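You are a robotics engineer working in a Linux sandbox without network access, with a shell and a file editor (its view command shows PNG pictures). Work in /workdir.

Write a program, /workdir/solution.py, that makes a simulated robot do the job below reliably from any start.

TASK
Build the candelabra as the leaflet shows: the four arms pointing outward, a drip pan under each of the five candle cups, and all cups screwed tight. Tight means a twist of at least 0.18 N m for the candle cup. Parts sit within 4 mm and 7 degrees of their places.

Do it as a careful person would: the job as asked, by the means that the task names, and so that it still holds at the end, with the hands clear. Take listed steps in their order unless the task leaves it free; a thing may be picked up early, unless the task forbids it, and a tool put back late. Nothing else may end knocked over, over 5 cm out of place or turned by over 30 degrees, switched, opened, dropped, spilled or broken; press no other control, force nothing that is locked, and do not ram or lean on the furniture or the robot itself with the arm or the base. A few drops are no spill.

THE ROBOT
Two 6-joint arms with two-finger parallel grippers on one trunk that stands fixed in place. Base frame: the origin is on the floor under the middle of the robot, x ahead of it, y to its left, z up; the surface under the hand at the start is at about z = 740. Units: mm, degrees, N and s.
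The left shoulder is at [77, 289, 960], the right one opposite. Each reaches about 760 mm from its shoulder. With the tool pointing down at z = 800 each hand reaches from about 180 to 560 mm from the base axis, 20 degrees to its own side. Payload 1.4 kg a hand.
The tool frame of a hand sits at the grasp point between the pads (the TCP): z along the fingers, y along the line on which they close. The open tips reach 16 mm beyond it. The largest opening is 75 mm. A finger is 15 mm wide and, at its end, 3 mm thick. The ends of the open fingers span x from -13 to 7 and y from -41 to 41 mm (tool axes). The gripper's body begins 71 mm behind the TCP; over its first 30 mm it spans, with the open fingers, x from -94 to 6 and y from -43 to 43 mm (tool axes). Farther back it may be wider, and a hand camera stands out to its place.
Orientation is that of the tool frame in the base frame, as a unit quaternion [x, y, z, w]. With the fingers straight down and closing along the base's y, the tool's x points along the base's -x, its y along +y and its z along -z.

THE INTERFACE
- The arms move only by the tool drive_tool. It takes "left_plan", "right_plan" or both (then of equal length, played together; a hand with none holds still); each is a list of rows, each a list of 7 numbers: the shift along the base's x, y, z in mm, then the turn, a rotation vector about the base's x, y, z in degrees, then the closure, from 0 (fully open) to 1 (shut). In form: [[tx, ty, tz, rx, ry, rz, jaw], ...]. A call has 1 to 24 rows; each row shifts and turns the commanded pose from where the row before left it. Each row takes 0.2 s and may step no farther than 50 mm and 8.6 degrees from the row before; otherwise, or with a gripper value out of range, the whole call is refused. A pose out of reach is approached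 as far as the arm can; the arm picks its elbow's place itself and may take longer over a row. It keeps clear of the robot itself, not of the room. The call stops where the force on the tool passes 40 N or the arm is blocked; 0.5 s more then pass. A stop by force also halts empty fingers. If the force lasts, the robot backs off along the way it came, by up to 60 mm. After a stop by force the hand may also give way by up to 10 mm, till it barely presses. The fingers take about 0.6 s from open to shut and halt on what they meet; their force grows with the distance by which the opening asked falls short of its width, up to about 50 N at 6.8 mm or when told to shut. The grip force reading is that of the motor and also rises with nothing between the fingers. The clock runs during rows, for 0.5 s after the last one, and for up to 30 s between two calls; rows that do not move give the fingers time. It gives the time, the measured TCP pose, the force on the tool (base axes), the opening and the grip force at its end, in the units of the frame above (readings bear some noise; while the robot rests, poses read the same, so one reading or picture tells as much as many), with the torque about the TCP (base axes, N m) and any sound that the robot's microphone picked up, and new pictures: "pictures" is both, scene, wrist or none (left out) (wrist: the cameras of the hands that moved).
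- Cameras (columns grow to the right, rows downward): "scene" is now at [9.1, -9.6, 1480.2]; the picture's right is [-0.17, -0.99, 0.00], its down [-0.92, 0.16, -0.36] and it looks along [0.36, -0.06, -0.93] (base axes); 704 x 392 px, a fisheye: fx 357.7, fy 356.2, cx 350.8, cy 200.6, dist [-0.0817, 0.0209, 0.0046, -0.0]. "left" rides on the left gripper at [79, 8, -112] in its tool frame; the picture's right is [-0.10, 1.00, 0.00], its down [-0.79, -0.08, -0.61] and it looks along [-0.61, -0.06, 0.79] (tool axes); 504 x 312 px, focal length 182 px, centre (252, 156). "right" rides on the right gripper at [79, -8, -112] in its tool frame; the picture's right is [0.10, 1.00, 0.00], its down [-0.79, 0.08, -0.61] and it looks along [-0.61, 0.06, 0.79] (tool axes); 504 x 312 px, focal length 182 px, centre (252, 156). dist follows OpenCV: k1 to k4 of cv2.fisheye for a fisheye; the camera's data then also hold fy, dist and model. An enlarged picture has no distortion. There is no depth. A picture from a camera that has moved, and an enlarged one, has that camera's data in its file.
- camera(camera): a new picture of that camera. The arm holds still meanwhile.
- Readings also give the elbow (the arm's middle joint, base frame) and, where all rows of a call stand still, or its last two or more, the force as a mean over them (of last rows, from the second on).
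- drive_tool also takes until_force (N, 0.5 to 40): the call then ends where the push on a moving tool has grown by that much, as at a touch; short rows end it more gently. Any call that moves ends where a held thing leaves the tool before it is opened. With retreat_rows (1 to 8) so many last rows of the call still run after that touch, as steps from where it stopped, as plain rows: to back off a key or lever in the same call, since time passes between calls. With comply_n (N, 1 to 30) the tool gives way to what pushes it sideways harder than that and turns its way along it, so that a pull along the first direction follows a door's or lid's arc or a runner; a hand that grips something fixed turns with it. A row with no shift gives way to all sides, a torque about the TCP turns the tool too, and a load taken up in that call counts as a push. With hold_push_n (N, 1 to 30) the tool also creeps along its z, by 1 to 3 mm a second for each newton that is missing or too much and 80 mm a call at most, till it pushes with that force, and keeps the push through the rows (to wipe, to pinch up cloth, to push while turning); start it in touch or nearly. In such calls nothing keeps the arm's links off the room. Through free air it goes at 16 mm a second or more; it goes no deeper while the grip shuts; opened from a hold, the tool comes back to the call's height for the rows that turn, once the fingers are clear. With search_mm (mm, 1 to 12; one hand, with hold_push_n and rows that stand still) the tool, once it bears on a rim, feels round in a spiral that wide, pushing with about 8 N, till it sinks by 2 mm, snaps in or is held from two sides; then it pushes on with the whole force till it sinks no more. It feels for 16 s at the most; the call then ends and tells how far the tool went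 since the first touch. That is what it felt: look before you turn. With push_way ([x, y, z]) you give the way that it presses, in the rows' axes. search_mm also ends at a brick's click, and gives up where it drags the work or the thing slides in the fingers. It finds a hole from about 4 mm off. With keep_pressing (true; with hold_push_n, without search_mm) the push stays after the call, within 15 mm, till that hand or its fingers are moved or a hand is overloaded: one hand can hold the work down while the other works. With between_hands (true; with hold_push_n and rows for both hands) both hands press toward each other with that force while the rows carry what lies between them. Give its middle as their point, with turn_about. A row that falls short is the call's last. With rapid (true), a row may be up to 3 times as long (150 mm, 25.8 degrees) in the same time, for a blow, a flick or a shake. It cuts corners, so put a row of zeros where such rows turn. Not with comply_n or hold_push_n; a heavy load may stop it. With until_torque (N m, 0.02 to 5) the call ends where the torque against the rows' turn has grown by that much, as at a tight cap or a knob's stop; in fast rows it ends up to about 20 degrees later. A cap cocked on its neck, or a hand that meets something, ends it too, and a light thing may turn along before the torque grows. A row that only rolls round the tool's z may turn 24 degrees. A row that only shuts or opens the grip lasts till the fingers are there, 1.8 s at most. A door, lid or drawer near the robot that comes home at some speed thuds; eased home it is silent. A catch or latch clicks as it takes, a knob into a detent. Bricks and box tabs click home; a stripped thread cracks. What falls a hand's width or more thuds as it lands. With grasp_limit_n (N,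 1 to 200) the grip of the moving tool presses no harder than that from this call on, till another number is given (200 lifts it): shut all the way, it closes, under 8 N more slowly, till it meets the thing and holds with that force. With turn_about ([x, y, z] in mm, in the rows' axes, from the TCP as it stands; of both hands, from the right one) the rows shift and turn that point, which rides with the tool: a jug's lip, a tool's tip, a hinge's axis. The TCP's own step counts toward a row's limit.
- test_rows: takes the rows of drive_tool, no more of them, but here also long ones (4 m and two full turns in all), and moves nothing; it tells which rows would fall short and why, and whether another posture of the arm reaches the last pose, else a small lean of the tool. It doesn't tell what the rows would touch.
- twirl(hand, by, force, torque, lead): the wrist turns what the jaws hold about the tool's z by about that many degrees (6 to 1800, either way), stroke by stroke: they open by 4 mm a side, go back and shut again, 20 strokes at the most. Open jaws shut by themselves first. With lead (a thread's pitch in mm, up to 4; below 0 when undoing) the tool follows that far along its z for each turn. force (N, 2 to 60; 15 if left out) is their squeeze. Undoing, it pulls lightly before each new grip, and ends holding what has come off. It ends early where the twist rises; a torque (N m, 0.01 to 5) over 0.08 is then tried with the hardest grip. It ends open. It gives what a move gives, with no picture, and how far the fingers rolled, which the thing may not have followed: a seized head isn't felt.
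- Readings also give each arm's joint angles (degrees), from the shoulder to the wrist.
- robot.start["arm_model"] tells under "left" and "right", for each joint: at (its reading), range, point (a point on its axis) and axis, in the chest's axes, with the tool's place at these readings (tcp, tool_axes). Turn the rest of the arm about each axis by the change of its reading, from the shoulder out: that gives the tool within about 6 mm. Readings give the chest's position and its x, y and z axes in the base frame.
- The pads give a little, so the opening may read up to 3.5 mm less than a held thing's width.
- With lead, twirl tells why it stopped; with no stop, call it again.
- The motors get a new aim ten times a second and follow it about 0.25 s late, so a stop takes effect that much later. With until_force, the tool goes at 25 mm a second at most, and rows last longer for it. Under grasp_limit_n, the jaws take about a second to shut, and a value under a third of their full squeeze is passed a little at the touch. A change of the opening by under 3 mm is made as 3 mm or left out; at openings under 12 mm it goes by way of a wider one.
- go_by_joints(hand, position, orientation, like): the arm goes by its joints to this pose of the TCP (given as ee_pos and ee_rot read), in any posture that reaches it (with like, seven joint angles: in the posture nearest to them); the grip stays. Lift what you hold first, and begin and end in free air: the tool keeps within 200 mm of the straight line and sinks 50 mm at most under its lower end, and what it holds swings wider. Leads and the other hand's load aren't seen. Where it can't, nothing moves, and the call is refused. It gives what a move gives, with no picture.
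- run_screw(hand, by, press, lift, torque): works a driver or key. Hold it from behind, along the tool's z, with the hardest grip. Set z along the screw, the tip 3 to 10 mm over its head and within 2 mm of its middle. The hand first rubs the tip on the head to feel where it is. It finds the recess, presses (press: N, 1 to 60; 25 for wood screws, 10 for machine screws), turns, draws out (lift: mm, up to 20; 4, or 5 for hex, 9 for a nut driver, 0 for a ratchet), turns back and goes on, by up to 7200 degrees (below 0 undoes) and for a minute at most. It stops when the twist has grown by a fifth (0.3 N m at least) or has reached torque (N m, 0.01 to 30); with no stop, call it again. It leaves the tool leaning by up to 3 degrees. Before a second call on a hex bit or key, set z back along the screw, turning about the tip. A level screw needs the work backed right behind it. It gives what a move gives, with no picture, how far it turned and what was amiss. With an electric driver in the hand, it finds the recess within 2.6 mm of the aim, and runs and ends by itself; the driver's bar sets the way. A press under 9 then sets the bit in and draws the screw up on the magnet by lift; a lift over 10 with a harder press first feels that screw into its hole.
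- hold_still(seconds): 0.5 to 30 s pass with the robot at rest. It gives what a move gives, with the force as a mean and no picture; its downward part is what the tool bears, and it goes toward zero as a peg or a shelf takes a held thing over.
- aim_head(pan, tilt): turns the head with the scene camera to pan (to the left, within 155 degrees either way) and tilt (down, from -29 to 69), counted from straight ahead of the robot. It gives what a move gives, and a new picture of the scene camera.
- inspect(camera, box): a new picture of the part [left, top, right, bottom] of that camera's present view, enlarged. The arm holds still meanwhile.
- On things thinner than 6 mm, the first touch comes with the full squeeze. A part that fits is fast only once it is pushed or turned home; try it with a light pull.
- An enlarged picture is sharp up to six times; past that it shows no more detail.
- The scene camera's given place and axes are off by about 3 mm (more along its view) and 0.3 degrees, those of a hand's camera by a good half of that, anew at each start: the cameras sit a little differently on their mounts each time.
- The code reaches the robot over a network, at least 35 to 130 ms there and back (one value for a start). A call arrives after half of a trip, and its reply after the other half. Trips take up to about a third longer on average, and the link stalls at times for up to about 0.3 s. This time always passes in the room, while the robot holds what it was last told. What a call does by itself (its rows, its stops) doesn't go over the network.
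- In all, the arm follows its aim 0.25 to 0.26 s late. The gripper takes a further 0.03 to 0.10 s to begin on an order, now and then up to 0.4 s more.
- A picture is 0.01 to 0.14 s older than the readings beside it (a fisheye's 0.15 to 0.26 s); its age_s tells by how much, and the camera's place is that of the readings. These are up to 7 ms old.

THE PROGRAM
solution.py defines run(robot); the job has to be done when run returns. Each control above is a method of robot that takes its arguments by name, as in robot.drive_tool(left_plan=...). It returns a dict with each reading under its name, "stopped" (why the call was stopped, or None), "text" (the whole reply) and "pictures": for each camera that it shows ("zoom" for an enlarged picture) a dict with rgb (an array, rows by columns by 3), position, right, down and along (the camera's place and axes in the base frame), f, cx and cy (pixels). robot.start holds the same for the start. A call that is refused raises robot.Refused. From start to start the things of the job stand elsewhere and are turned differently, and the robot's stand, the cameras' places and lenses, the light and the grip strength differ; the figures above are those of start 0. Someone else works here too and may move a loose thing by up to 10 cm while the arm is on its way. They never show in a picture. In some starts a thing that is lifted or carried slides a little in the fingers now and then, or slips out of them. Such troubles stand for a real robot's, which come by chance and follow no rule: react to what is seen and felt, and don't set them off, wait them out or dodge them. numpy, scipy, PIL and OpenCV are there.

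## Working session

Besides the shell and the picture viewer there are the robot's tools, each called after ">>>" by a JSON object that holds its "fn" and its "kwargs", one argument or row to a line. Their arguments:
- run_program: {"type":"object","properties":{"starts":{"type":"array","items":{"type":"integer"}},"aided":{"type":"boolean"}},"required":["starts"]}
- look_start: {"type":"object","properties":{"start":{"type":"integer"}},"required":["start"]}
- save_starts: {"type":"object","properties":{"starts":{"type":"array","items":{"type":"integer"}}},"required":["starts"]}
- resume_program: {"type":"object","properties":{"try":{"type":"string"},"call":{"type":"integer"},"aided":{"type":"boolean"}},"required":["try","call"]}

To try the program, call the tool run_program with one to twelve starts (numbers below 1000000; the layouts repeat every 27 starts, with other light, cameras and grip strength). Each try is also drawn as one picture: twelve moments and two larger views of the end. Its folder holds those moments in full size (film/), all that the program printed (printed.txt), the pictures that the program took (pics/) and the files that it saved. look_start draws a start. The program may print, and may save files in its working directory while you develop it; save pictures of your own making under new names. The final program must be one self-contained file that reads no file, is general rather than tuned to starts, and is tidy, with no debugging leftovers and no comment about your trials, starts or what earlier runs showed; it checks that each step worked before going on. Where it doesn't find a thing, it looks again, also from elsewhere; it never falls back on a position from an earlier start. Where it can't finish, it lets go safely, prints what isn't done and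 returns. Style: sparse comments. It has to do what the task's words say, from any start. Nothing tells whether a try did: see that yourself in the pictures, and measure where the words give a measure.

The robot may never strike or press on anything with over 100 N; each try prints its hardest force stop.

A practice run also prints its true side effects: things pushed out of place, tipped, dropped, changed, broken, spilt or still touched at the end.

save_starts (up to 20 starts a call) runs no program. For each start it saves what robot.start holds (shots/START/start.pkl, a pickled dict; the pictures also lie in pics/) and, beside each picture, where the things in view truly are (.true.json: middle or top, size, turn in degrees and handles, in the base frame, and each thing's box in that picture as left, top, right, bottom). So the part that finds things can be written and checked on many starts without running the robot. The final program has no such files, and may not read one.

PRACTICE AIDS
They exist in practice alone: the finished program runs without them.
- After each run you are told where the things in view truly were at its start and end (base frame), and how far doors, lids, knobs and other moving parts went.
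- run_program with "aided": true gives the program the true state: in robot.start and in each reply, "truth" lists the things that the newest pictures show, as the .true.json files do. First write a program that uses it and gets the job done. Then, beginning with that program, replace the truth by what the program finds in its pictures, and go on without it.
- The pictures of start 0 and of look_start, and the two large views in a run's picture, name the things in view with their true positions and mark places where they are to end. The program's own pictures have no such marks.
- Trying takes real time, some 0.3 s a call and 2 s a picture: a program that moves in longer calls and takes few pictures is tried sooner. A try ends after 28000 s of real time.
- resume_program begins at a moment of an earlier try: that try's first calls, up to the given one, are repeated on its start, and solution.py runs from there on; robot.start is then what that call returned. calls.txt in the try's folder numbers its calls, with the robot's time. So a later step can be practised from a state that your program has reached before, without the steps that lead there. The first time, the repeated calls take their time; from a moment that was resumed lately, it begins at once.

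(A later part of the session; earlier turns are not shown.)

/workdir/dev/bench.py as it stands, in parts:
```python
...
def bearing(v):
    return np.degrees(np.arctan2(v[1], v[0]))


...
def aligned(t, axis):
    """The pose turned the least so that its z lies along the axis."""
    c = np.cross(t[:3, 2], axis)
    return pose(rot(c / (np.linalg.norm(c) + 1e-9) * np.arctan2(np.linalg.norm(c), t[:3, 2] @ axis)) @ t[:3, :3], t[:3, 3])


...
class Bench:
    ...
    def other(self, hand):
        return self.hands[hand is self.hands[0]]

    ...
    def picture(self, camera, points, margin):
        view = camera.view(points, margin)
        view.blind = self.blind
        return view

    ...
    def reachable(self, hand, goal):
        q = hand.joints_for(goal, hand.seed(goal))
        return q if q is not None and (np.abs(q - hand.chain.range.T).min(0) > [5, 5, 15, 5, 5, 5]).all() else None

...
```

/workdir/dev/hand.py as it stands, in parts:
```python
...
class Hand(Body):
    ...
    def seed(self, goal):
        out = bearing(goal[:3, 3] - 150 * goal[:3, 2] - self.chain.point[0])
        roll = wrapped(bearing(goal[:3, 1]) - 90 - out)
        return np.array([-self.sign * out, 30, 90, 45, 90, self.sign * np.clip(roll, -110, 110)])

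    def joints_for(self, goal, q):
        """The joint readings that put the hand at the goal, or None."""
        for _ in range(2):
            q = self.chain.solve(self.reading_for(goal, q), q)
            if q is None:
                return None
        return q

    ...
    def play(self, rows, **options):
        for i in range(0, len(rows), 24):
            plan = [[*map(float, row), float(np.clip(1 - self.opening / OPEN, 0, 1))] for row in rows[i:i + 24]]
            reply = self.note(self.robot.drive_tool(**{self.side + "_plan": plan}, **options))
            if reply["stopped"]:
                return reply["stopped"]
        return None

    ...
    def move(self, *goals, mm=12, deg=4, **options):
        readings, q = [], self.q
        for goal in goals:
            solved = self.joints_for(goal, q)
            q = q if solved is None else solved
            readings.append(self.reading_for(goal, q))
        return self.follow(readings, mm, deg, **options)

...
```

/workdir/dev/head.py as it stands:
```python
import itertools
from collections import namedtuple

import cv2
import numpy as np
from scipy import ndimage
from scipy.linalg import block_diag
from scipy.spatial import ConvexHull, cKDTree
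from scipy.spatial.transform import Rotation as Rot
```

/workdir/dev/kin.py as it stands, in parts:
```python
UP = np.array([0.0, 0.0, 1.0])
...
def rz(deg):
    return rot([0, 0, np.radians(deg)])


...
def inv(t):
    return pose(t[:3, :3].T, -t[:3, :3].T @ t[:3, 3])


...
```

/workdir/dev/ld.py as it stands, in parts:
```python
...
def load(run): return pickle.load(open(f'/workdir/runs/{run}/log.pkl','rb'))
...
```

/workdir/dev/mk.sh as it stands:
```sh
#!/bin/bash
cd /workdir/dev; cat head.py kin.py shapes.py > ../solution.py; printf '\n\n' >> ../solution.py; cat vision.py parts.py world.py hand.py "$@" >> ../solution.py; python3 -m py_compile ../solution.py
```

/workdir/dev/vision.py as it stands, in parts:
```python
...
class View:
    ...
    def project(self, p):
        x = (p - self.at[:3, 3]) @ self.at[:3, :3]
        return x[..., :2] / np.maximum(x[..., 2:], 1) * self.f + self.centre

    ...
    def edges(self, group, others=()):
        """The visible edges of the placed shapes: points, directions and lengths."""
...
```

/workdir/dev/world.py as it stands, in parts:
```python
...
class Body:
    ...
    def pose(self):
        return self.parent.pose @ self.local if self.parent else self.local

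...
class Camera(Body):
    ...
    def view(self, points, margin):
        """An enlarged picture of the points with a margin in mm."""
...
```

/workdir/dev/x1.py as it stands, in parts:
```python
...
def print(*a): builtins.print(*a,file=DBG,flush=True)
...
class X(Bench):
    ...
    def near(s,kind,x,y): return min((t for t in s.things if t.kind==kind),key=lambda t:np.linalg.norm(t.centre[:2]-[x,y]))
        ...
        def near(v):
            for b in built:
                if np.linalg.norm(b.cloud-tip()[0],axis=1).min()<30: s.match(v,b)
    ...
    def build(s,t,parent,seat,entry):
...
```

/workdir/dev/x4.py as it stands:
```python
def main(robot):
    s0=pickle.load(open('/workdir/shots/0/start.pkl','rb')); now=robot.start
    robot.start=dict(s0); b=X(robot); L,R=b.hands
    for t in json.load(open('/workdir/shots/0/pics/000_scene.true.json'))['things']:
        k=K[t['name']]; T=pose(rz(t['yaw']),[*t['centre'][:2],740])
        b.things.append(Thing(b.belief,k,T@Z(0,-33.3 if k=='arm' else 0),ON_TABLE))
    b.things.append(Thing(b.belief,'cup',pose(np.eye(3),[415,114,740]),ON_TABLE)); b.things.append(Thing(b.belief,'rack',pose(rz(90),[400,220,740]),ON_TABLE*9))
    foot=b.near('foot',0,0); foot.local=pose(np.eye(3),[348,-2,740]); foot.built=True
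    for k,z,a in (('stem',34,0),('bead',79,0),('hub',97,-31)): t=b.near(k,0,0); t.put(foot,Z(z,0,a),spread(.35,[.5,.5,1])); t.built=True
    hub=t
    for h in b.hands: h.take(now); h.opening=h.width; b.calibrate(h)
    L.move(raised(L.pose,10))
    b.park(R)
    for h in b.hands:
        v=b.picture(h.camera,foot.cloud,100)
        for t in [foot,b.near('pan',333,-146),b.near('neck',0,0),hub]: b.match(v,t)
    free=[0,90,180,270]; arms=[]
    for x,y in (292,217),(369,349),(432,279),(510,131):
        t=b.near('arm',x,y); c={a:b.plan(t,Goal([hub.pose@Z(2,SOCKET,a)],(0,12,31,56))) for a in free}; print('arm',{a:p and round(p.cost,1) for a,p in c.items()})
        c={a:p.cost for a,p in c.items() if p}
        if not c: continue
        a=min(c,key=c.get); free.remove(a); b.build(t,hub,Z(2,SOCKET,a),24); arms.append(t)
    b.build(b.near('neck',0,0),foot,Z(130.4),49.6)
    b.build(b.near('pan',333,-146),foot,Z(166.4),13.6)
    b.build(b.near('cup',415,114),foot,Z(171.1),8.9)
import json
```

View /tmp/a.png

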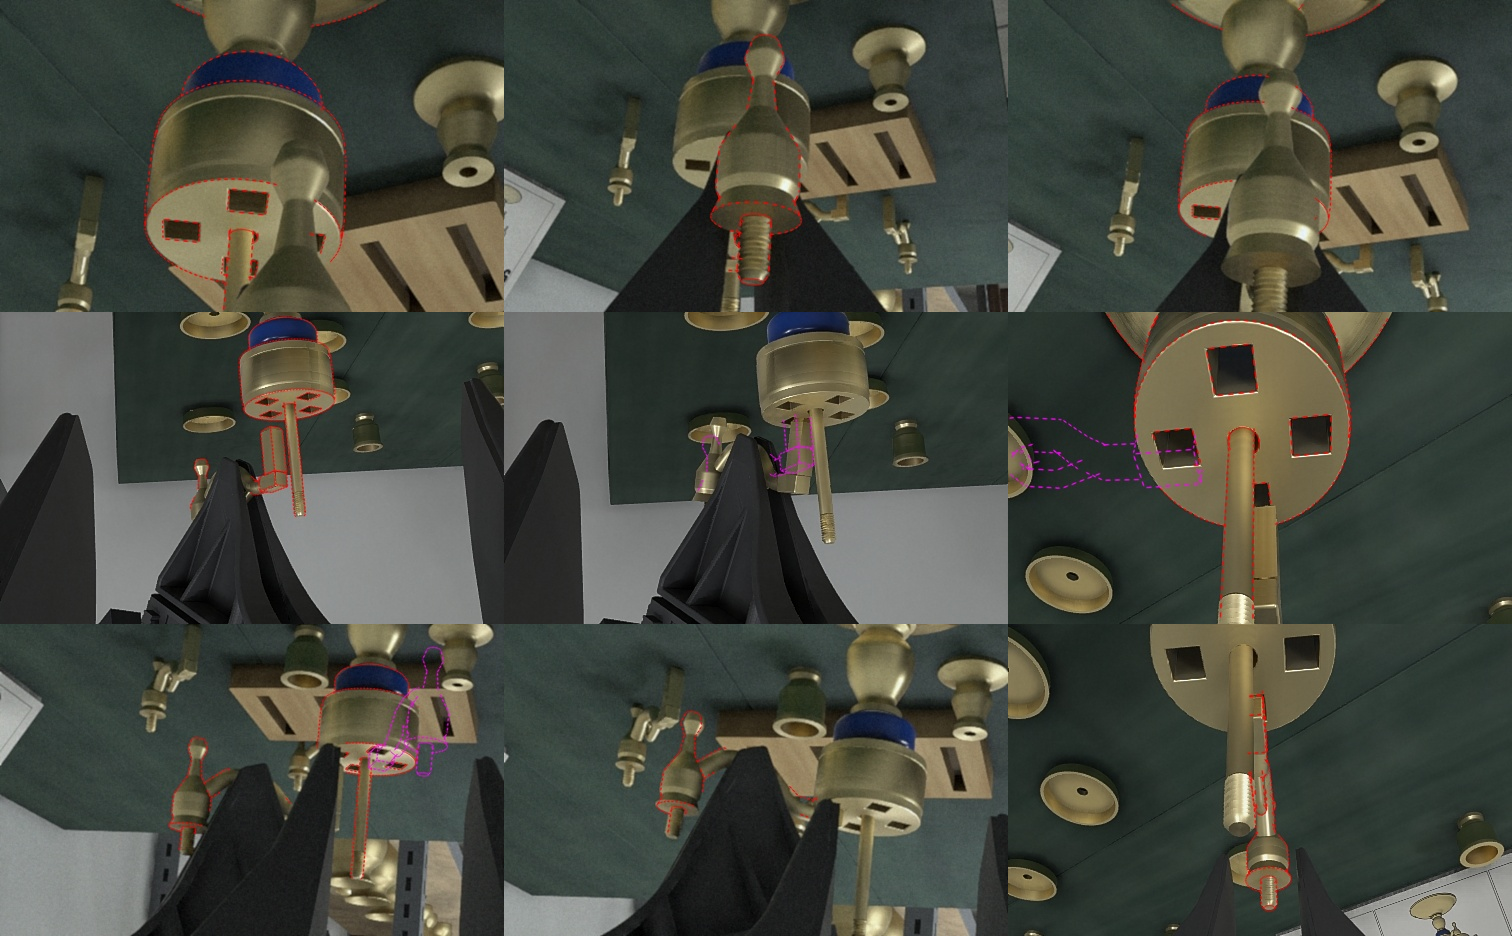

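```bash
cd /workdir/dev; ls ../runs/012_start0/pics | grep -c zoom.png; ls ../runs/012_start0/pics | head -4; sed -n '1,2p;170,174p' ../runs/012_start0/calls.txt; tail -3 ../runs/012_start0/calls.txt; df -h /workdir | tail -1
python3 - <<'E'
import pickle,glob,cv2
L=pickle.load(open('/workdir/runs/012_start0/log.pkl','rb')); F=sorted(glob.glob('/workdir/runs/012_start0/pics/*zoom.png'))
Z=[r for n,k,r in L if n=='inspect']; print(len(F),len(Z))
with open('/workdir/runs/012_start0/log.seq','wb') as f:
    for r,fn in zip(Z,F[-len(Z):]): r['pictures']['zoom']['rgb']=cv2.imencode('.png',cv2.imread(fn))[1]
    for e in L: pickle.dump(e,f)
E
cat > rec.py <<'E'


import pickle, time, json, builtins
TM=[]; T0=time.time(); REPLAY=None
def seq(fn):
    with open(fn,'rb') as f:
        while True:
            try: yield pickle.load(f)
            except EOFError: return
def strip(r):
    r=dict(r); r['pictures']={k:{a:(b if a!='rgb' else cv2.imencode('.png',b[...,::-1])[1]) for a,b in p.items()} for k,p in (r.get('pictures') or {}).items()}; return r
def unstrip(r):
    r=dict(r); r['pictures']={k:{a:(b if a!='rgb' else cv2.imdecode(b,1)[...,::-1].copy()) for a,b in p.items()} for k,p in r['pictures'].items()}; return r
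class Rec:
    def __init__(s,robot):
        s.r=robot; s.Refused=robot.Refused; s.n=0; s.clock=0; s.f=open('log.seq','wb'); s.left=0; s.start=robot.start
        if REPLAY: s.old=seq('/workdir/runs/%s/log.seq'%REPLAY[0]); s.left=REPLAY[1]; s.start=unstrip(next(s.old)[2])
        pickle.dump(('start',{},strip(s.start)),s.f)
    def __getattr__(s,name):
        def g(**kw):
            t0=time.time(); c0=s.clock
            if s.n<s.left:
                e=next(s.old); r=unstrip(e[2]); assert e[0]==name,(s.n,name,e[0])
            else: r=getattr(s.r,name)(**kw); TM.append((name,time.time()-t0,r.get('clock',c0)-c0))
            s.n+=1; s.clock=r.get('clock',s.clock); s.last=r; pickle.dump((name,kw,strip(r)),s.f); s.f.flush()
            if r.get('stopped'): print('   STOP',s.n,name,r['stopped'][:150])
            if 'heard' in r: print('   HEARD',s.n,r['heard'])
            return r
        return g
def dump():
    print('real %.0f cpu %.0f'%(time.time()-T0,time.process_time()),{n:(sum(a==n for a,_,_ in TM),round(sum(b for a,b,_ in TM if a==n)),round(sum(c for a,_,c in TM if a==n))) for n in {a for a,_,_ in TM}})
np.set_printoptions(suppress=True,precision=2,linewidth=170)
def draw(view,group,others=(),im=None,k=1.0,col=(0,0,255)):
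    if im is None: im=cv2.resize(view.rgb[...,::-1],None,fx=k,fy=k,interpolation=cv2.INTER_CUBIC)
    p,d,l=view.edges(group,others)
    for a,b in zip(view.project(p-d*l[:,None]*.25),view.project(p+d*l[:,None]*.25)):
        cv2.line(im,tuple(int(v) for v in ((a+.5)*k-.5)*16),tuple(int(v) for v in ((b+.5)*k-.5)*16),col,1,cv2.LINE_AA,4)
    return im
E
python3 - <<'E'
s=open('/workdir/dev/x4.py').read()
s=s.replace("    b.build(b.near('cup',415,114),foot,Z(171.1),8.9)\nimport json\n","    cup=b.near('cup',415,114); hand,G,err=b.build(cup,foot,Z(171.1),8.9); more(robot,b,hand,cup,foot,err)\nREPLAY=('012_start0',183)\n")
open('/workdir/dev/x4.py','w').write(s)
E
cat > x5.py <<'E'
def more(robot,b,hand,cup,foot,err):
    print('NOW',robot.n,hand.q,bearing(hand.pose[:3,1])-90)
    axis=foot.pose[:3,3].copy(); hold=cup.local.copy(); base=aligned(cup.pose,UP); h0=bearing(hand.pose[:3,1])-90; z=cup.pose[2,3]
    def at(h,z): return pose(rz(h-h0)@base[:3,:3],[axis[0],axis[1],z])@inv(hold)
    ok=[h for h in range(-180,90,5) if b.reachable(hand,at(h,z)) is not None]; print(ok)
    ok=[h for h in range(-180,90,5) if hand.joints_for(at(h,z),hand.seed(at(h,z))) is not None]; print(ok)
    hi,lo=5,-100
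    def turn(a,c,z0,z1,deg=8,**kw):
        n=int(np.ceil(abs(a-c)/deg)); return hand.move(*[at(a+(c-a)*k/n,z0+(z1-z0)*k/n) for k in range(1,n+1)],mm=40,deg=deg+.5,**kw)
    def state(tag):
        T=hand.pose@hold; print(tag,robot.n,'t%.1f'%robot.clock,'h%.1f'%(bearing(hand.pose[:3,1])-90),T[:3,3]-axis,hand.force,hand.torque,hand.width,[ (t['centre'],t['yaw']) for t in robot.last.get('truth',[]) if t['centre'][2]>915 or 'foot' in t['name']])
    h=h0
    for k in range(26):
        z=(hand.pose@hold)[2,3]
        turn(h,lo,z,z-.3); state('turn')
        if abs(hand.torque[2])>.12: 
            for j in range(6):
                h=bearing(hand.pose[:3,1])-90; turn(h,h-3,z,z,3); state('  more')
            break
        z=(hand.pose@hold)[2,3]
        if k%3==0: b.picture(b.other(hand).camera,cup.cloud,20); state('  seen')
        hand.opening=38; hand.play([np.zeros(6)]); turn(lo,hi,z,z,20,rapid=True); h=hi; state(' back')
        hand.opening=0; hand.play([np.zeros(6)]); state(' shut')
    b.picture(b.other(hand).camera,cup.cloud,20); state('  seen')
E
./mk.sh bench.py rec.py x1.py x4.py x5.py
```

```text
63
200_zoom.json
200_zoom.png
201_zoom.json
201_zoom.png
1 0.1 s inspect
2 0.2 s inspect
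170 190.4 s drive_tool
171 193.0 s drive_tool
172 193.1 s inspect
173 193.2 s inspect
174 193.9 s drive_tool
352 447.6 s drive_tool
353 448.6 s drive_tool
354 448.7 s inspect
/dev/vda        252G  1.6G   80G   2% /
63 63
```

```bash
cd /workdir; ls; ls dev; ls runs; wc -l dev/*.py; cat dev/x5.py
```

```text
__pycache__
dev
lst.py
mont.py
pics
runs
shots
solution.py
start0
F.npy
an1.py
an2.py
an3.py
an4.py
an5.py
an6.py
an7.py
an8.py
an9.py
base.py
bench.py
dbg.py
dims.json
dims0.py
dims_new.json
e1.py
e2.py
e3.py
hand.py
head.py
kin.py
ld.py
mk.sh
parts.py
rec.py
shapes.py
t.py
vision.py
world.py
x1.py
x2.py
x3.py
x4.py
x5.py
002_start1
003_start0
004_start12
004_start18
004_start3
004_start7
004_start9
005_start0
006_start0
007_start0
008_start0
009_start0
010_start0
011_start0
011_start1
011_start2
011_start3
012_start0
   46 dev/an1.py
   24 dev/an2.py
   14 dev/an3.py
   91 dev/an4.py
   19 dev/an5.py
   45 dev/an6.py
   16 dev/an7.py
   32 dev/an8.py
   15 dev/an9.py
   60 dev/base.py
  220 dev/bench.py
   12 dev/dbg.py
   29 dev/dims0.py
   15 dev/e1.py
   23 dev/e2.py
   36 dev/e3.py
  177 dev/hand.py
   10 dev/head.py
   78 dev/kin.py
   10 dev/ld.py
   43 dev/parts.py
   38 dev/rec.py
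  101 dev/shapes.py
    5 dev/t.py
  169 dev/vision.py
  109 dev/world.py
   75 dev/x1.py
   15 dev/x2.py
   13 dev/x3.py
   26 dev/x4.py
   24 dev/x5.py
 1590 total
def more(robot,b,hand,cup,foot,err):
    print('NOW',robot.n,hand.q,bearing(hand.pose[:3,1])-90)
    axis=foot.pose[:3,3].copy(); hold=cup.local.copy(); base=aligned(cup.pose,UP); h0=bearing(hand.pose[:3,1])-90; z=cup.pose[2,3]
    def at(h,z): return pose(rz(h-h0)@base[:3,:3],[axis[0],axis[1],z])@inv(hold)
    ok=[h for h in range(-180,90,5) if b.reachable(hand,at(h,z)) is not None]; print(ok)
    ok=[h for h in range(-180,90,5) if hand.joints_for(at(h,z),hand.seed(at(h,z))) is not None]; print(ok)
    hi,lo=5,-100
    def turn(a,c,z0,z1,deg=8,**kw):
        n=int(np.ceil(abs(a-c)/deg)); return hand.move(*[at(a+(c-a)*k/n,z0+(z1-z0)*k/n) for k in range(1,n+1)],mm=40,deg=deg+.5,**kw)
    def state(tag):
        T=hand.pose@hold; print(tag,robot.n,'t%.1f'%robot.clock,'h%.1f'%(bearing(hand.pose[:3,1])-90),T[:3,3]-axis,hand.force,hand.torque,hand.width,[ (t['centre'],t['yaw']) for t in robot.last.get('truth',[]) if t['centre'][2]>915 or 'foot' in t['name']])
    h=h0
    for k in range(26):
        z=(hand.pose@hold)[2,3]
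        turn(h,lo,z,z-.3); state('turn')
        if abs(hand.torque[2])>.12: 
            for j in range(6):
                h=bearing(hand.pose[:3,1])-90; turn(h,h-3,z,z,3); state('  more')
            break
        z=(hand.pose@hold)[2,3]
        if k%3==0: b.picture(b.other(hand).camera,cup.cloud,20); state('  seen')
        hand.opening=38; hand.play([np.zeros(6)]); turn(lo,hi,z,z,20,rapid=True); h=hi; state(' back')
        hand.opening=0; hand.play([np.zeros(6)]); state(' shut')
    b.picture(b.other(hand).camera,cup.cloud,20); state('  seen')
```

```bash
cd /workdir/dev; cat head.py kin.py shapes.py vision.py parts.py
```

```text
import itertools
from collections import namedtuple

import cv2
import numpy as np
from scipy import ndimage
from scipy.linalg import block_diag
from scipy.spatial import ConvexHull, cKDTree
from scipy.spatial.transform import Rotation as Rot

UP = np.array([0.0, 0.0, 1.0])
JOINTS = [0, 1, 3, 4, 5, 6]


def rot(v):
    """Rotation matrix of a rotation vector in radians."""
    a = float(np.sqrt(v[0] * v[0] + v[1] * v[1] + v[2] * v[2]))
    if a < 1e-12:
        return np.eye(3)
    x, y, z = v[0] / a, v[1] / a, v[2] / a
    k = np.array([[0, -z, y], [z, 0, -x], [-y, x, 0]])
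    return np.eye(3) + np.sin(a) * k + (1 - np.cos(a)) * k @ k


def rotvec(m):
    return Rot.from_matrix(m).as_rotvec()


def rz(deg):
    return rot([0, 0, np.radians(deg)])


def ry(deg):
    return rot([0, np.radians(deg), 0])


def pose(r, p):
    t = np.eye(4)
    t[:3, :3] = r
    t[:3, 3] = p
    return t


def inv(t):
    return pose(t[:3, :3].T, -t[:3, :3].T @ t[:3, 3])


def tool_rot(heading, lean):
    """Fingers down, leaning forward by lean, with the hand camera behind them along heading."""
    return rz(heading) @ ry(180 - lean)


class Chain:
    def __init__(self, model, chest):
        self.at = np.array(model["at"])[JOINTS]
        self.range = np.array(model["range"])[JOINTS]
        self.point = np.array(model["point"])[JOINTS] + chest
        axis = np.array(model["axis"])[JOINTS]
        self.axis = axis / np.linalg.norm(axis, axis=1, keepdims=True)
        u, _, vt = np.linalg.svd(np.array(model["tool_axes"]).T)
        self.tool = pose(u @ vt, np.array(model["tcp"]) + chest)

    def forward(self, q):
        r, p = np.eye(3), np.zeros(3)
        points, axes = [], []
        for a, c, d in zip(self.axis, self.point, np.radians(q - self.at)):
            points.append(r @ c + p)
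            axes.append(r @ a)
            s = rot(a * d)
            p = p + r @ (c - s @ c)
            r = r @ s
        return pose(r, p) @ self.tool, np.array(points), np.array(axes)

    def jacobian(self, q):
        t, points, axes = self.forward(q)
        return t, np.vstack([np.cross(axes, t[:3, 3] - points).T, axes.T])

    def solve(self, goal, q):
        q = np.array(q, float)
        for _ in range(60):
            t, jac = self.jacobian(q)
            err = np.r_[goal[:3, 3] - t[:3, 3], 200 * rotvec(goal[:3, :3] @ t[:3, :3].T)]
            if np.abs(err).max() < 0.05:
                return q
            jac[3:] *= 200
            step = np.linalg.solve(jac.T @ jac + 25 * np.eye(6), jac.T @ err)
            q = np.clip(q + np.degrees(step) / max(1, np.abs(step).max() / 0.4), *self.range.T)
        return None


def lathe(profile, x=0.0, sides=48):
    a = np.arange(sides) * 2 * np.pi / sides
    r, z = np.array(profile, float).T[:, :, None]
    return np.stack([x + r * np.cos(a), r * np.sin(a), z + 0 * a], -1)


def prism(levels, x=0.0, y=0.0):
    """Rectangular rings, each given as (half length, half width, z)."""
    corners = [(1, 1), (-1, 1), (-1, -1), (1, -1)]
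    return np.array([[(x + i * a, y + j * b, z) for i, j in corners] for a, b, z in levels], float)


def block(a, b, z0, z1, x=0.0):
    return prism([(0, 0, z0), (a, b, z0), (a, b, z1), (0, 0, z1)], x)


def pocket(a, b, z, depth, x, y):
    return prism([(a + 0.2, b + 0.2, z), (a, b, z), (a, b, z - depth)], x, y)


def tube(path, radius, sides=16):
    p = np.array([(x, 0, z) for x, z in path], float)
    t = np.gradient(p, axis=0)
    side = np.cross([0, 1, 0], t / np.linalg.norm(t, axis=1, keepdims=True))
    a = (np.arange(sides) * 2 * np.pi / sides)[None, :, None]
    return p[:, None] + radius * (np.cos(a) * side[:, None] + np.sin(a) * np.array([0, 1, 0]))


def mesh_edges(rings, crease):
    """Samples along a swept mesh's edges: place, direction, both face normals, sharpness, length."""
    after = np.roll(rings, -1, 1)
    normal = np.cross(after[1:] - rings[:-1], rings[1:] - after[:-1])
    normal /= np.linalg.norm(normal, axis=2, keepdims=True) + 1e-12
    a = np.vstack([rings[1:-1].reshape(-1, 3), rings[:-1].reshape(-1, 3)])
    b = np.vstack([after[1:-1].reshape(-1, 3), rings[1:].reshape(-1, 3)])
    n0 = np.vstack([normal[:-1].reshape(-1, 3), np.roll(normal, 1, 1).reshape(-1, 3)])
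    n1 = np.vstack([normal[1:].reshape(-1, 3), normal.reshape(-1, 3)])
    length = np.linalg.norm(b - a, axis=1)
    count = np.where(length > 0.3, np.maximum(1, np.round(length / 2)), 0).astype(int)
    i = np.repeat(np.arange(len(a)), count)
    t = (np.arange(len(i)) - np.repeat(np.cumsum(count) - count, count) + 0.5) / count[i]
    sharp = (n0 * n1).sum(1) < np.cos(np.radians(crease))
    return a[i] + t[:, None] * (b - a)[i], (b - a)[i] / length[i, None], n0[i], n1[i], sharp[i], length[i] / count[i]


class Shape:
    """A part's surface, with a map of its inside: by radius and height, or as half its thickness."""

    CELL = 0.25

    def __init__(self, meshes, profile=None, crease=48):
        self.meshes, self.round = meshes, profile is not None
        parts = [mesh_edges(m, crease) for m in meshes]
        self.p, self.d, self.n0, self.n1, self.sharp, self.length = map(np.concatenate, zip(*parts))
        corners = np.vstack([m.reshape(-1, 3) for m in meshes])
        self.low, self.high = corners.min(0), corners.max(0)
        self.middle = (self.low + self.high) / 2
        self.radius = np.linalg.norm(corners - self.middle, axis=1).max()
        self.cloud = self.p[np.unique(np.round(self.p / 4), axis=0, return_index=True)[1]]
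        self.origin = self.low[[0, 2]] - 1
        self.half = np.zeros(((self.high - self.low)[[0, 2]] / self.CELL + 9).astype(int), np.float32)
        if self.round:
            self.paint(np.array(profile), np.inf)
        else:
            for m in meshes:
                quads = np.stack([m[:-1], m[1:], np.roll(m[1:], 1, 1), np.roll(m[:-1], 1, 1)], 2)
                for q in quads.reshape(-1, 4, 3):
                    self.paint(q[:, [0, 2]], np.abs(q[:, 1]).mean() - 0.6)
        self.half = ndimage.minimum_filter(self.half, 5)

    def paint(self, outline, value):
        mask = np.zeros(self.half.shape, np.uint8)
        cv2.fillPoly(mask, [np.round((outline - self.origin) / self.CELL).astype(np.int32)[:, ::-1]], 1)
        self.half[(mask > 0) & (self.half < value)] = value

    def contains(self, p):
        across = np.hypot(p[..., 0], p[..., 1]) if self.round else p[..., 0]
        i = np.clip(((across - self.origin[0]) / self.CELL + 0.5).astype(int), 0, self.half.shape[0] - 1)
        k = np.clip(((p[..., 2] - self.origin[1]) / self.CELL + 0.5).astype(int), 0, self.half.shape[1] - 1)
        return np.abs(p[..., 1]) < self.half[i, k]

    def hides(self, p, eye):
        """Which of the points cannot be seen from the eye, all in the part's own axes."""
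        ray = eye - p
        ray /= np.linalg.norm(ray, axis=1, keepdims=True)
        with np.errstate(divide="ignore", invalid="ignore"):
            a, b = (self.low - p) / ray, (self.high - p) / ray
        near, far = np.maximum(np.fmin(a, b).max(1), 0), np.fmax(a, b).min(1)
        hidden = far > near
        if hidden.any():
            steps = np.linspace(0, 1, int(np.clip((far - near)[hidden].max() / 1.2, 4, 70)))
            t = near[hidden, None] + (far - near)[hidden, None] * steps
            hidden[hidden] = self.contains(p[hidden, None] + t[..., None] * ray[hidden, None]).any(1)
        return hidden


def turned(profile, extra=(), crease=48):
    inside = profile if profile[0][0] else [(-2, profile[0][1]), *profile, (-2, profile[-1][1])]
    return Shape([lathe(profile), *extra], inside, crease)
BINS = 8


def apply(t, p):
    return p @ t[:3, :3].T + t[:3, 3]


def shifted(x, pivot):
    """The motion of a shift x[:3] and a turn x[3:] about the pivot."""
    r = rot(x[3:])
    return pose(r, pivot + x[:3] - r @ pivot)


def spread(mm, deg):
    return np.diag(np.r_[np.broadcast_to(mm, 3), np.radians(np.broadcast_to(deg, 3))] ** 2)


def camera_pose(picture):
    u, _, vt = np.linalg.svd(np.array([picture["right"], picture["down"], picture["along"]]).T)
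    return pose(u @ vt, picture["position"])


class View:
    """A pinhole picture with its camera's pose; blind tells which points are out of sight."""

    def __init__(self, rgb, at, f, cx, cy, blind=None):
        self.rgb, self.at, self.f, self.blind = rgb, at, f, blind
        self.centre = np.array([cx - 0.5, cy - 0.5])
        self.size = np.array(rgb.shape[1::-1])
        r, g, b = np.moveaxis(cv2.GaussianBlur(rgb.astype(np.float32), (0, 0), 0.7), 2, 0)
        self.tones = np.dstack([(r + g + b) / 3, 1.1 * (r - b), 0.8 * (r + b - 2 * g)])

    def project(self, p):
        x = (p - self.at[:3, 3]) @ self.at[:3, :3]
        return x[..., :2] / np.maximum(x[..., 2:], 1) * self.f + self.centre

    def scale(self, p):
        return self.f / max((p - self.at[:3, 3]) @ self.at[:3, 2], 1)

    def ground(self, u, z):
        ray = np.concatenate([(u - self.centre) / self.f, np.ones_like(u[..., :1])], -1) @ self.at[:3, :3].T
        return self.at[:3, 3] + ray * (z - self.at[2, 3]) / np.minimum(ray[..., 2:], -1e-3)

    def flow(self, p, pivot):
        """How the points move in the picture with a shift and a turn about the pivot."""
        r = self.at[:3, :3]
        x = (p - self.at[:3, 3]) @ r
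        rows = (r.T[None, :2] - (x[:, :2] / x[:, 2:])[..., None] * r[:, 2]) * (self.f / x[:, 2])[:, None, None]
        return np.concatenate([rows, np.cross((p - pivot)[:, None], rows)], 2)

    def edges(self, group, others=()):
        """The visible edges of the placed shapes: points, directions and lengths."""
        eye, found = self.at[:3, 3], []
        for shape, t in group:
            ray = apply(inv(t), eye) - shape.p
            a, b = (shape.n0 * ray).sum(1) > 0, (shape.n1 * ray).sum(1) > 0
            keep = (a != b) | (shape.sharp & a)
            found.append((apply(t, shape.p[keep]), shape.d[keep] @ t[:3, :3].T, shape.length[keep]))
        p, d, length = map(np.concatenate, zip(*found))
        u = self.project(p)
        keep = ((u > 3) & (u < self.size - 4)).all(1)
        if self.blind and keep.any():
            keep[keep] = ~self.blind(p[keep], self)
        for shape, t in [*group, *others]:
            if keep.any():
                back = inv(t)
                keep[keep] = ~shape.hides(apply(back, p[keep]), apply(back, eye))
        return p[keep], d[keep], length[keep]

    def normals(self, p, d, length):
        u = self.project(p)
        along = self.project(p + 0.1 * d) - u
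        size = np.linalg.norm(along, axis=1) + 1e-9
        return u, along[:, ::-1] * [1, -1] / size[:, None], np.minimum(size * length * 10, 10) / 10

    def steps(self, u, n, reach):
        """Colour steps along the normals: their offsets in pixels and how clear they are."""
        s = np.arange(-reach - 1, reach + 1.1, 0.5)
        line = u[:, None] + s[:, None] * n[:, None]
        side = (n[:, ::-1] * [1, -1])[:, None]
        tone = sum(cv2.remap(self.tones, (line + k * side).astype(np.float32), None, cv2.INTER_LINEAR,
                             borderMode=cv2.BORDER_REPLICATE) for k in (-1.2, 0, 1.2)) / 3
        g = np.linalg.norm(tone[:, 2:] - tone[:, :-2], axis=2)
        a, b, c = g[:, :-2], g[:, 1:-1], g[:, 2:]
        clear = b / (1.2 + 0.03 * tone[:, 2:-2, 0])
        clear = np.where((b > a) & (b >= c), clear ** 2 / (clear ** 2 + 1), 0)
        clear *= np.sqrt(b / (ndimage.maximum_filter1d(b, 13, axis=1) + 1e-6))
        return s[2:-2] + 0.25 * (a - c) / np.minimum(a - 2 * b + c, -1e-6) * (clear > 0), clear

    def edge_maps(self, low, high, shrink):
        """Blurred edge strength by direction in a window, at reduced size."""
        crop = cv2.getRectSubPix(self.rgb, tuple(int(v) for v in high - low), tuple(map(float, (low + high - 1) / 2)))
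        crop = cv2.resize(crop, tuple(int(v) for v in (high - low) // shrink), interpolation=cv2.INTER_AREA)
        tones = View(crop, self.at, 1, 0, 0).tones
        gx, gy = (cv2.Sobel(tones, cv2.CV_32F, *k, scale=1 / 8) for k in ((1, 0), (0, 1)))
        xx, yy, xy = (gx * gx).sum(2), (gy * gy).sum(2), (gx * gy).sum(2)
        power = (xx + yy) / (2 + 0.05 * tones[..., 0]) ** 2
        strength, angle = power / (power + 1), np.arctan2(2 * xy, xx - yy)
        maps = [strength * (np.maximum(np.cos(angle - 2 * np.pi * k / BINS), 0) ** 2 - 0.2) for k in range(BINS)]
        return np.array([cv2.GaussianBlur(m.astype(np.float32), (0, 0), 0.8) for m in maps])


def edge_score(maps, u, n, w, size):
    """The match of the edge samples at u for every shift of the window."""
    bins = np.round(np.arctan2(n[:, 1], n[:, 0]) * BINS / np.pi).astype(int) % BINS
    score = np.zeros(size[::-1], np.float32)
    for k, (i, j), weight in zip(bins, np.round(u).astype(int), w):
        score += np.float32(weight) * maps[k, j:j + size[1], i:i + size[0]]
    return score / (w.sum() + 1e-9)


class Fit:
    def __init__(self, x, pivot, quality, support, cov):
        self.x, self.quality, self.support, self.cov = x, quality, support, cov
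        self.move = shifted(x, pivot)


def polish(views, group, pivot, prior, others, x, widths=(3, 1.6, 0.9)):
    """Draws the shapes' edges onto the nearest colour steps, from the motion x on."""
    stiff = np.linalg.inv(prior)
    for width in widths:
        move = shifted(x, pivot)
        placed = [(shape, move @ t) for shape, t in group]
        data = []
        for view in views:
            p, d, length = view.edges(placed, others)
            if len(p):
                u, n, w = view.normals(p, d, length)
                data.append((np.einsum("ni,nij->nj", n, view.flow(p, pivot + x[:3])), w,
                             *view.steps(u, n, int(np.ceil(2.5 * max(width, 1.6))))))
        if not data:
            return Fit(x, pivot, 0.0, 0.0, prior)
        jac, w, offset, clear = map(np.concatenate, zip(*data))
        dx = np.zeros(6)
        for sigma in width * np.array([1, 0.9, 0.8, 0.7, 0.6, 0.6]):
            near = clear * np.exp(-0.5 * ((offset - (jac @ dx)[:, None]) / sigma) ** 2)
            total = near.sum(1)
            weight = w * total / (total + 0.25) / max(sigma, 0.7) ** 2
            info = jac.T @ (jac * weight[:, None]) + stiff
            dx = np.linalg.solve(info, jac.T @ (weight * (near * offset).sum(1) / (total + 1e-9)) - stiff @ x)
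        x = np.r_[x[:3] + dx[:3], rotvec(rot(dx[3:]) @ rot(x[3:]))]
    match = (clear * np.exp(-0.5 * ((offset - (jac @ dx)[:, None]) / 1.1) ** 2)).max(1)
    return Fit(x, pivot, w @ match / (w.sum() + 1e-9), w @ match, np.linalg.inv(info))


def locate(views, group, pivot, prior, others=(), tries=3):
    """The motion, likely under the prior, that best lays the placed shapes over the pictures."""
    view = views[-1]
    p, d, length = view.edges(group, others)
    if len(p) < 8:
        return Fit(np.zeros(6), pivot, 0.0, 0.0, prior)
    u, n, w = view.normals(p, d, length)
    flow = view.flow(p, pivot).mean(0)
    seen = flow @ prior @ flow.T + np.eye(2)
    reach = np.minimum(3 * np.sqrt(np.diag(seen)) + 2, 150)
    shrink = int(np.clip(np.ptp(u, axis=0).max() / 50, 1, 3))
    half = np.ceil(reach / shrink).astype(int)
    low = np.floor(u.min(0)).astype(int) - (half + 1) * shrink
    high = low + (np.ceil(np.ptp(u, axis=0) / shrink).astype(int) + 2 * half + 6) * shrink
    score = edge_score(view.edge_maps(low, high, shrink), (u - low + 0.5) / shrink - 0.5 - half, n, w, 2 * half + 1)
    shift = np.dstack(np.meshgrid(*(np.arange(-h, h + 1) * shrink for h in half)))
    score -= 0.004 * np.einsum("abi,ij,abj->ab", shift, np.linalg.inv(seen), shift)
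    peaks = np.argwhere(score == ndimage.maximum_filter(score, 5))
    peaks = sorted(map(tuple, peaks), key=lambda k: -score[k])[:tries]
    gain = prior @ flow.T @ np.linalg.inv(seen)
    widths = (2 * shrink + 1, 3, 1.6, 0.9)[shrink == 1:]
    fits = [polish(views, group, pivot, prior, others, gain @ shift[k], widths)
            for k in peaks if score[k] >= score[peaks[0]] - 0.4 * abs(score[peaks[0]])]
    return max(fits, key=lambda f: f.quality - 0.002 * f.x @ np.linalg.solve(prior, f.x))


PROFILES = {
    "foot": [(0, 0), (57.5, 0), (57.5, 4.5), (54.2, 7.4), (46.1, 14), (30, 18), (16.3, 23.4), (10.6, 28.1), (13, 29.1),
             (13.9, 34), (2.7, 34), (2.7, 178.6), (1.9, 180), (0, 180)],
    "stem": [(4.5, 0), (12, 0), (12, 3), (8.4, 5.5), (14, 13.4), (15.2, 17.1), (14.6, 21), (13.6, 26.5), (8.5, 36.3),
             (8.8, 38), (10.9, 41.9), (11, 45), (3.3, 45), (3.3, 1.2), (4.5, 0)],
    "bead": [(4, 0), (10, 0), (16.2, 3.3), (17.5, 5.3), (17.5, 12.7), (16.2, 14.7), (10, 18), (3.3, 18), (3.3, 0.9), (4, 0)],
    "hub": [(3.35, 0), (23, 0), (23.2, 2.5), (23.5, 4.3), (23.5, 21.7), (23.2, 23.5), (23, 26), (3.35, 26), (3.35, 0)],
    "neck": [(4.5, 0), (19.5, 0), (19.5, 2.9), (9.5, 7.6), (9.2, 10.6), (11.1, 16.5), (10.7, 19), (7.1, 28.5), (9, 33),
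             (9, 36), (3.3, 36), (3.3, 1), (4.5, 0)],
    "pan": [(4.5, 0), (13.5, 0), (22.9, 4), (24, 12.7), (22.1, 12.7), (20.7, 4.7), (3.4, 4.7), (3.4, 0.8), (4.5, 0)],
    "cup": [(0, 11), (3.2, 11), (3.2, 1.2), (4.1, 0), (9, 0), (9, 2.7), (8, 5.6), (12.9, 13.3), (13, 28.2), (14.3, 30.7),
            (14.5, 33), (10.7, 33), (10.1, 15.4), (0, 15.4)],
}
SOCKET, STUD = 14.6, 62.3
FINIAL = [(0, 0), (2.9, 0), (4.1, 4), (2.1, 9.1), (3, 16.8), (7.9, 25.9), (8, 33.8), (7, 36.4), (8.5, 40), (2.86, 40),
          (2.86, 50.5), (2, 52), (0, 52)]
SCROLL = [(9, 28), (16.9, 27.4), (22.4, 23.2), (29.4, 15.7), (39.2, 13.7), (47.6, 14.4), (57, 22.8)]
CURL = [(18.4, 27.8), (26.2, 32.2), (33.5, 30.7), (37.2, 27), (36, 22.5), (33.2, 21.5)]
# Sections of a finger in tool axes: z, front x, back x, inner and outer y from the pad.
FINGER = np.array([(-66, 6.3, -93, 4.2, 26), (-51, 6.3, -82, 4.2, 23), (-39, 6.3, -59.3, 3.5, 18.4), (-24, 6.6, -44.4, 2.4, 11.3),
                   (-9, 6.2, -25.7, 0.5, 6.8), (7, 6.2, -12.1, 0, 4.2), (14.4, 6, -4.5, 0, 2.8), (16, 5, -3, 0, 2.5)])


def finger(side):
    rings = np.array([[(a, side * o, z), (b, side * o, z), (b, side * i, z), (a, side * i, z)] for z, a, b, i, o in FINGER[2:-1]])
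    shape = Shape([np.concatenate([rings, rings[-1:].mean(1, keepdims=True).repeat(4, 1)])[:, ::side]], crease=60)
    shape.half[:] = 0
    return shape


def make_shapes():
    extra = {"bead": [lathe([(10.02, 17.9), (10, 18), (9, 18)])],
             "hub": [pocket(4.27, 4.27, 26, 3, SOCKET * i, SOCKET * j) for i, j in ((1, 0), (0, 1), (-1, 0), (0, -1))]}
    shapes = {kind: turned(profile, extra.get(kind, ())) for kind, profile in PROFILES.items()}
    peg = prism([(0, 0, 0), (2.9, 2.9, 0), (4, 4, 1.5), (4, 4, 24), (0, 0, 24)])
    shapes["arm"] = Shape([lathe(FINIAL, STUD, 32), peg, block(6.3, 4, 24, 31.4, 2.5), tube(SCROLL, 3.6), tube(CURL, 1.8, 12)])
    shapes["rack"] = Shape([block(50, 80, 0, 18), *(pocket(37.5, 4.5, 18, 3, 0, y) for y in (-60, -20, 20, 60))])
    return shapes


SHAPES = make_shapes()
```

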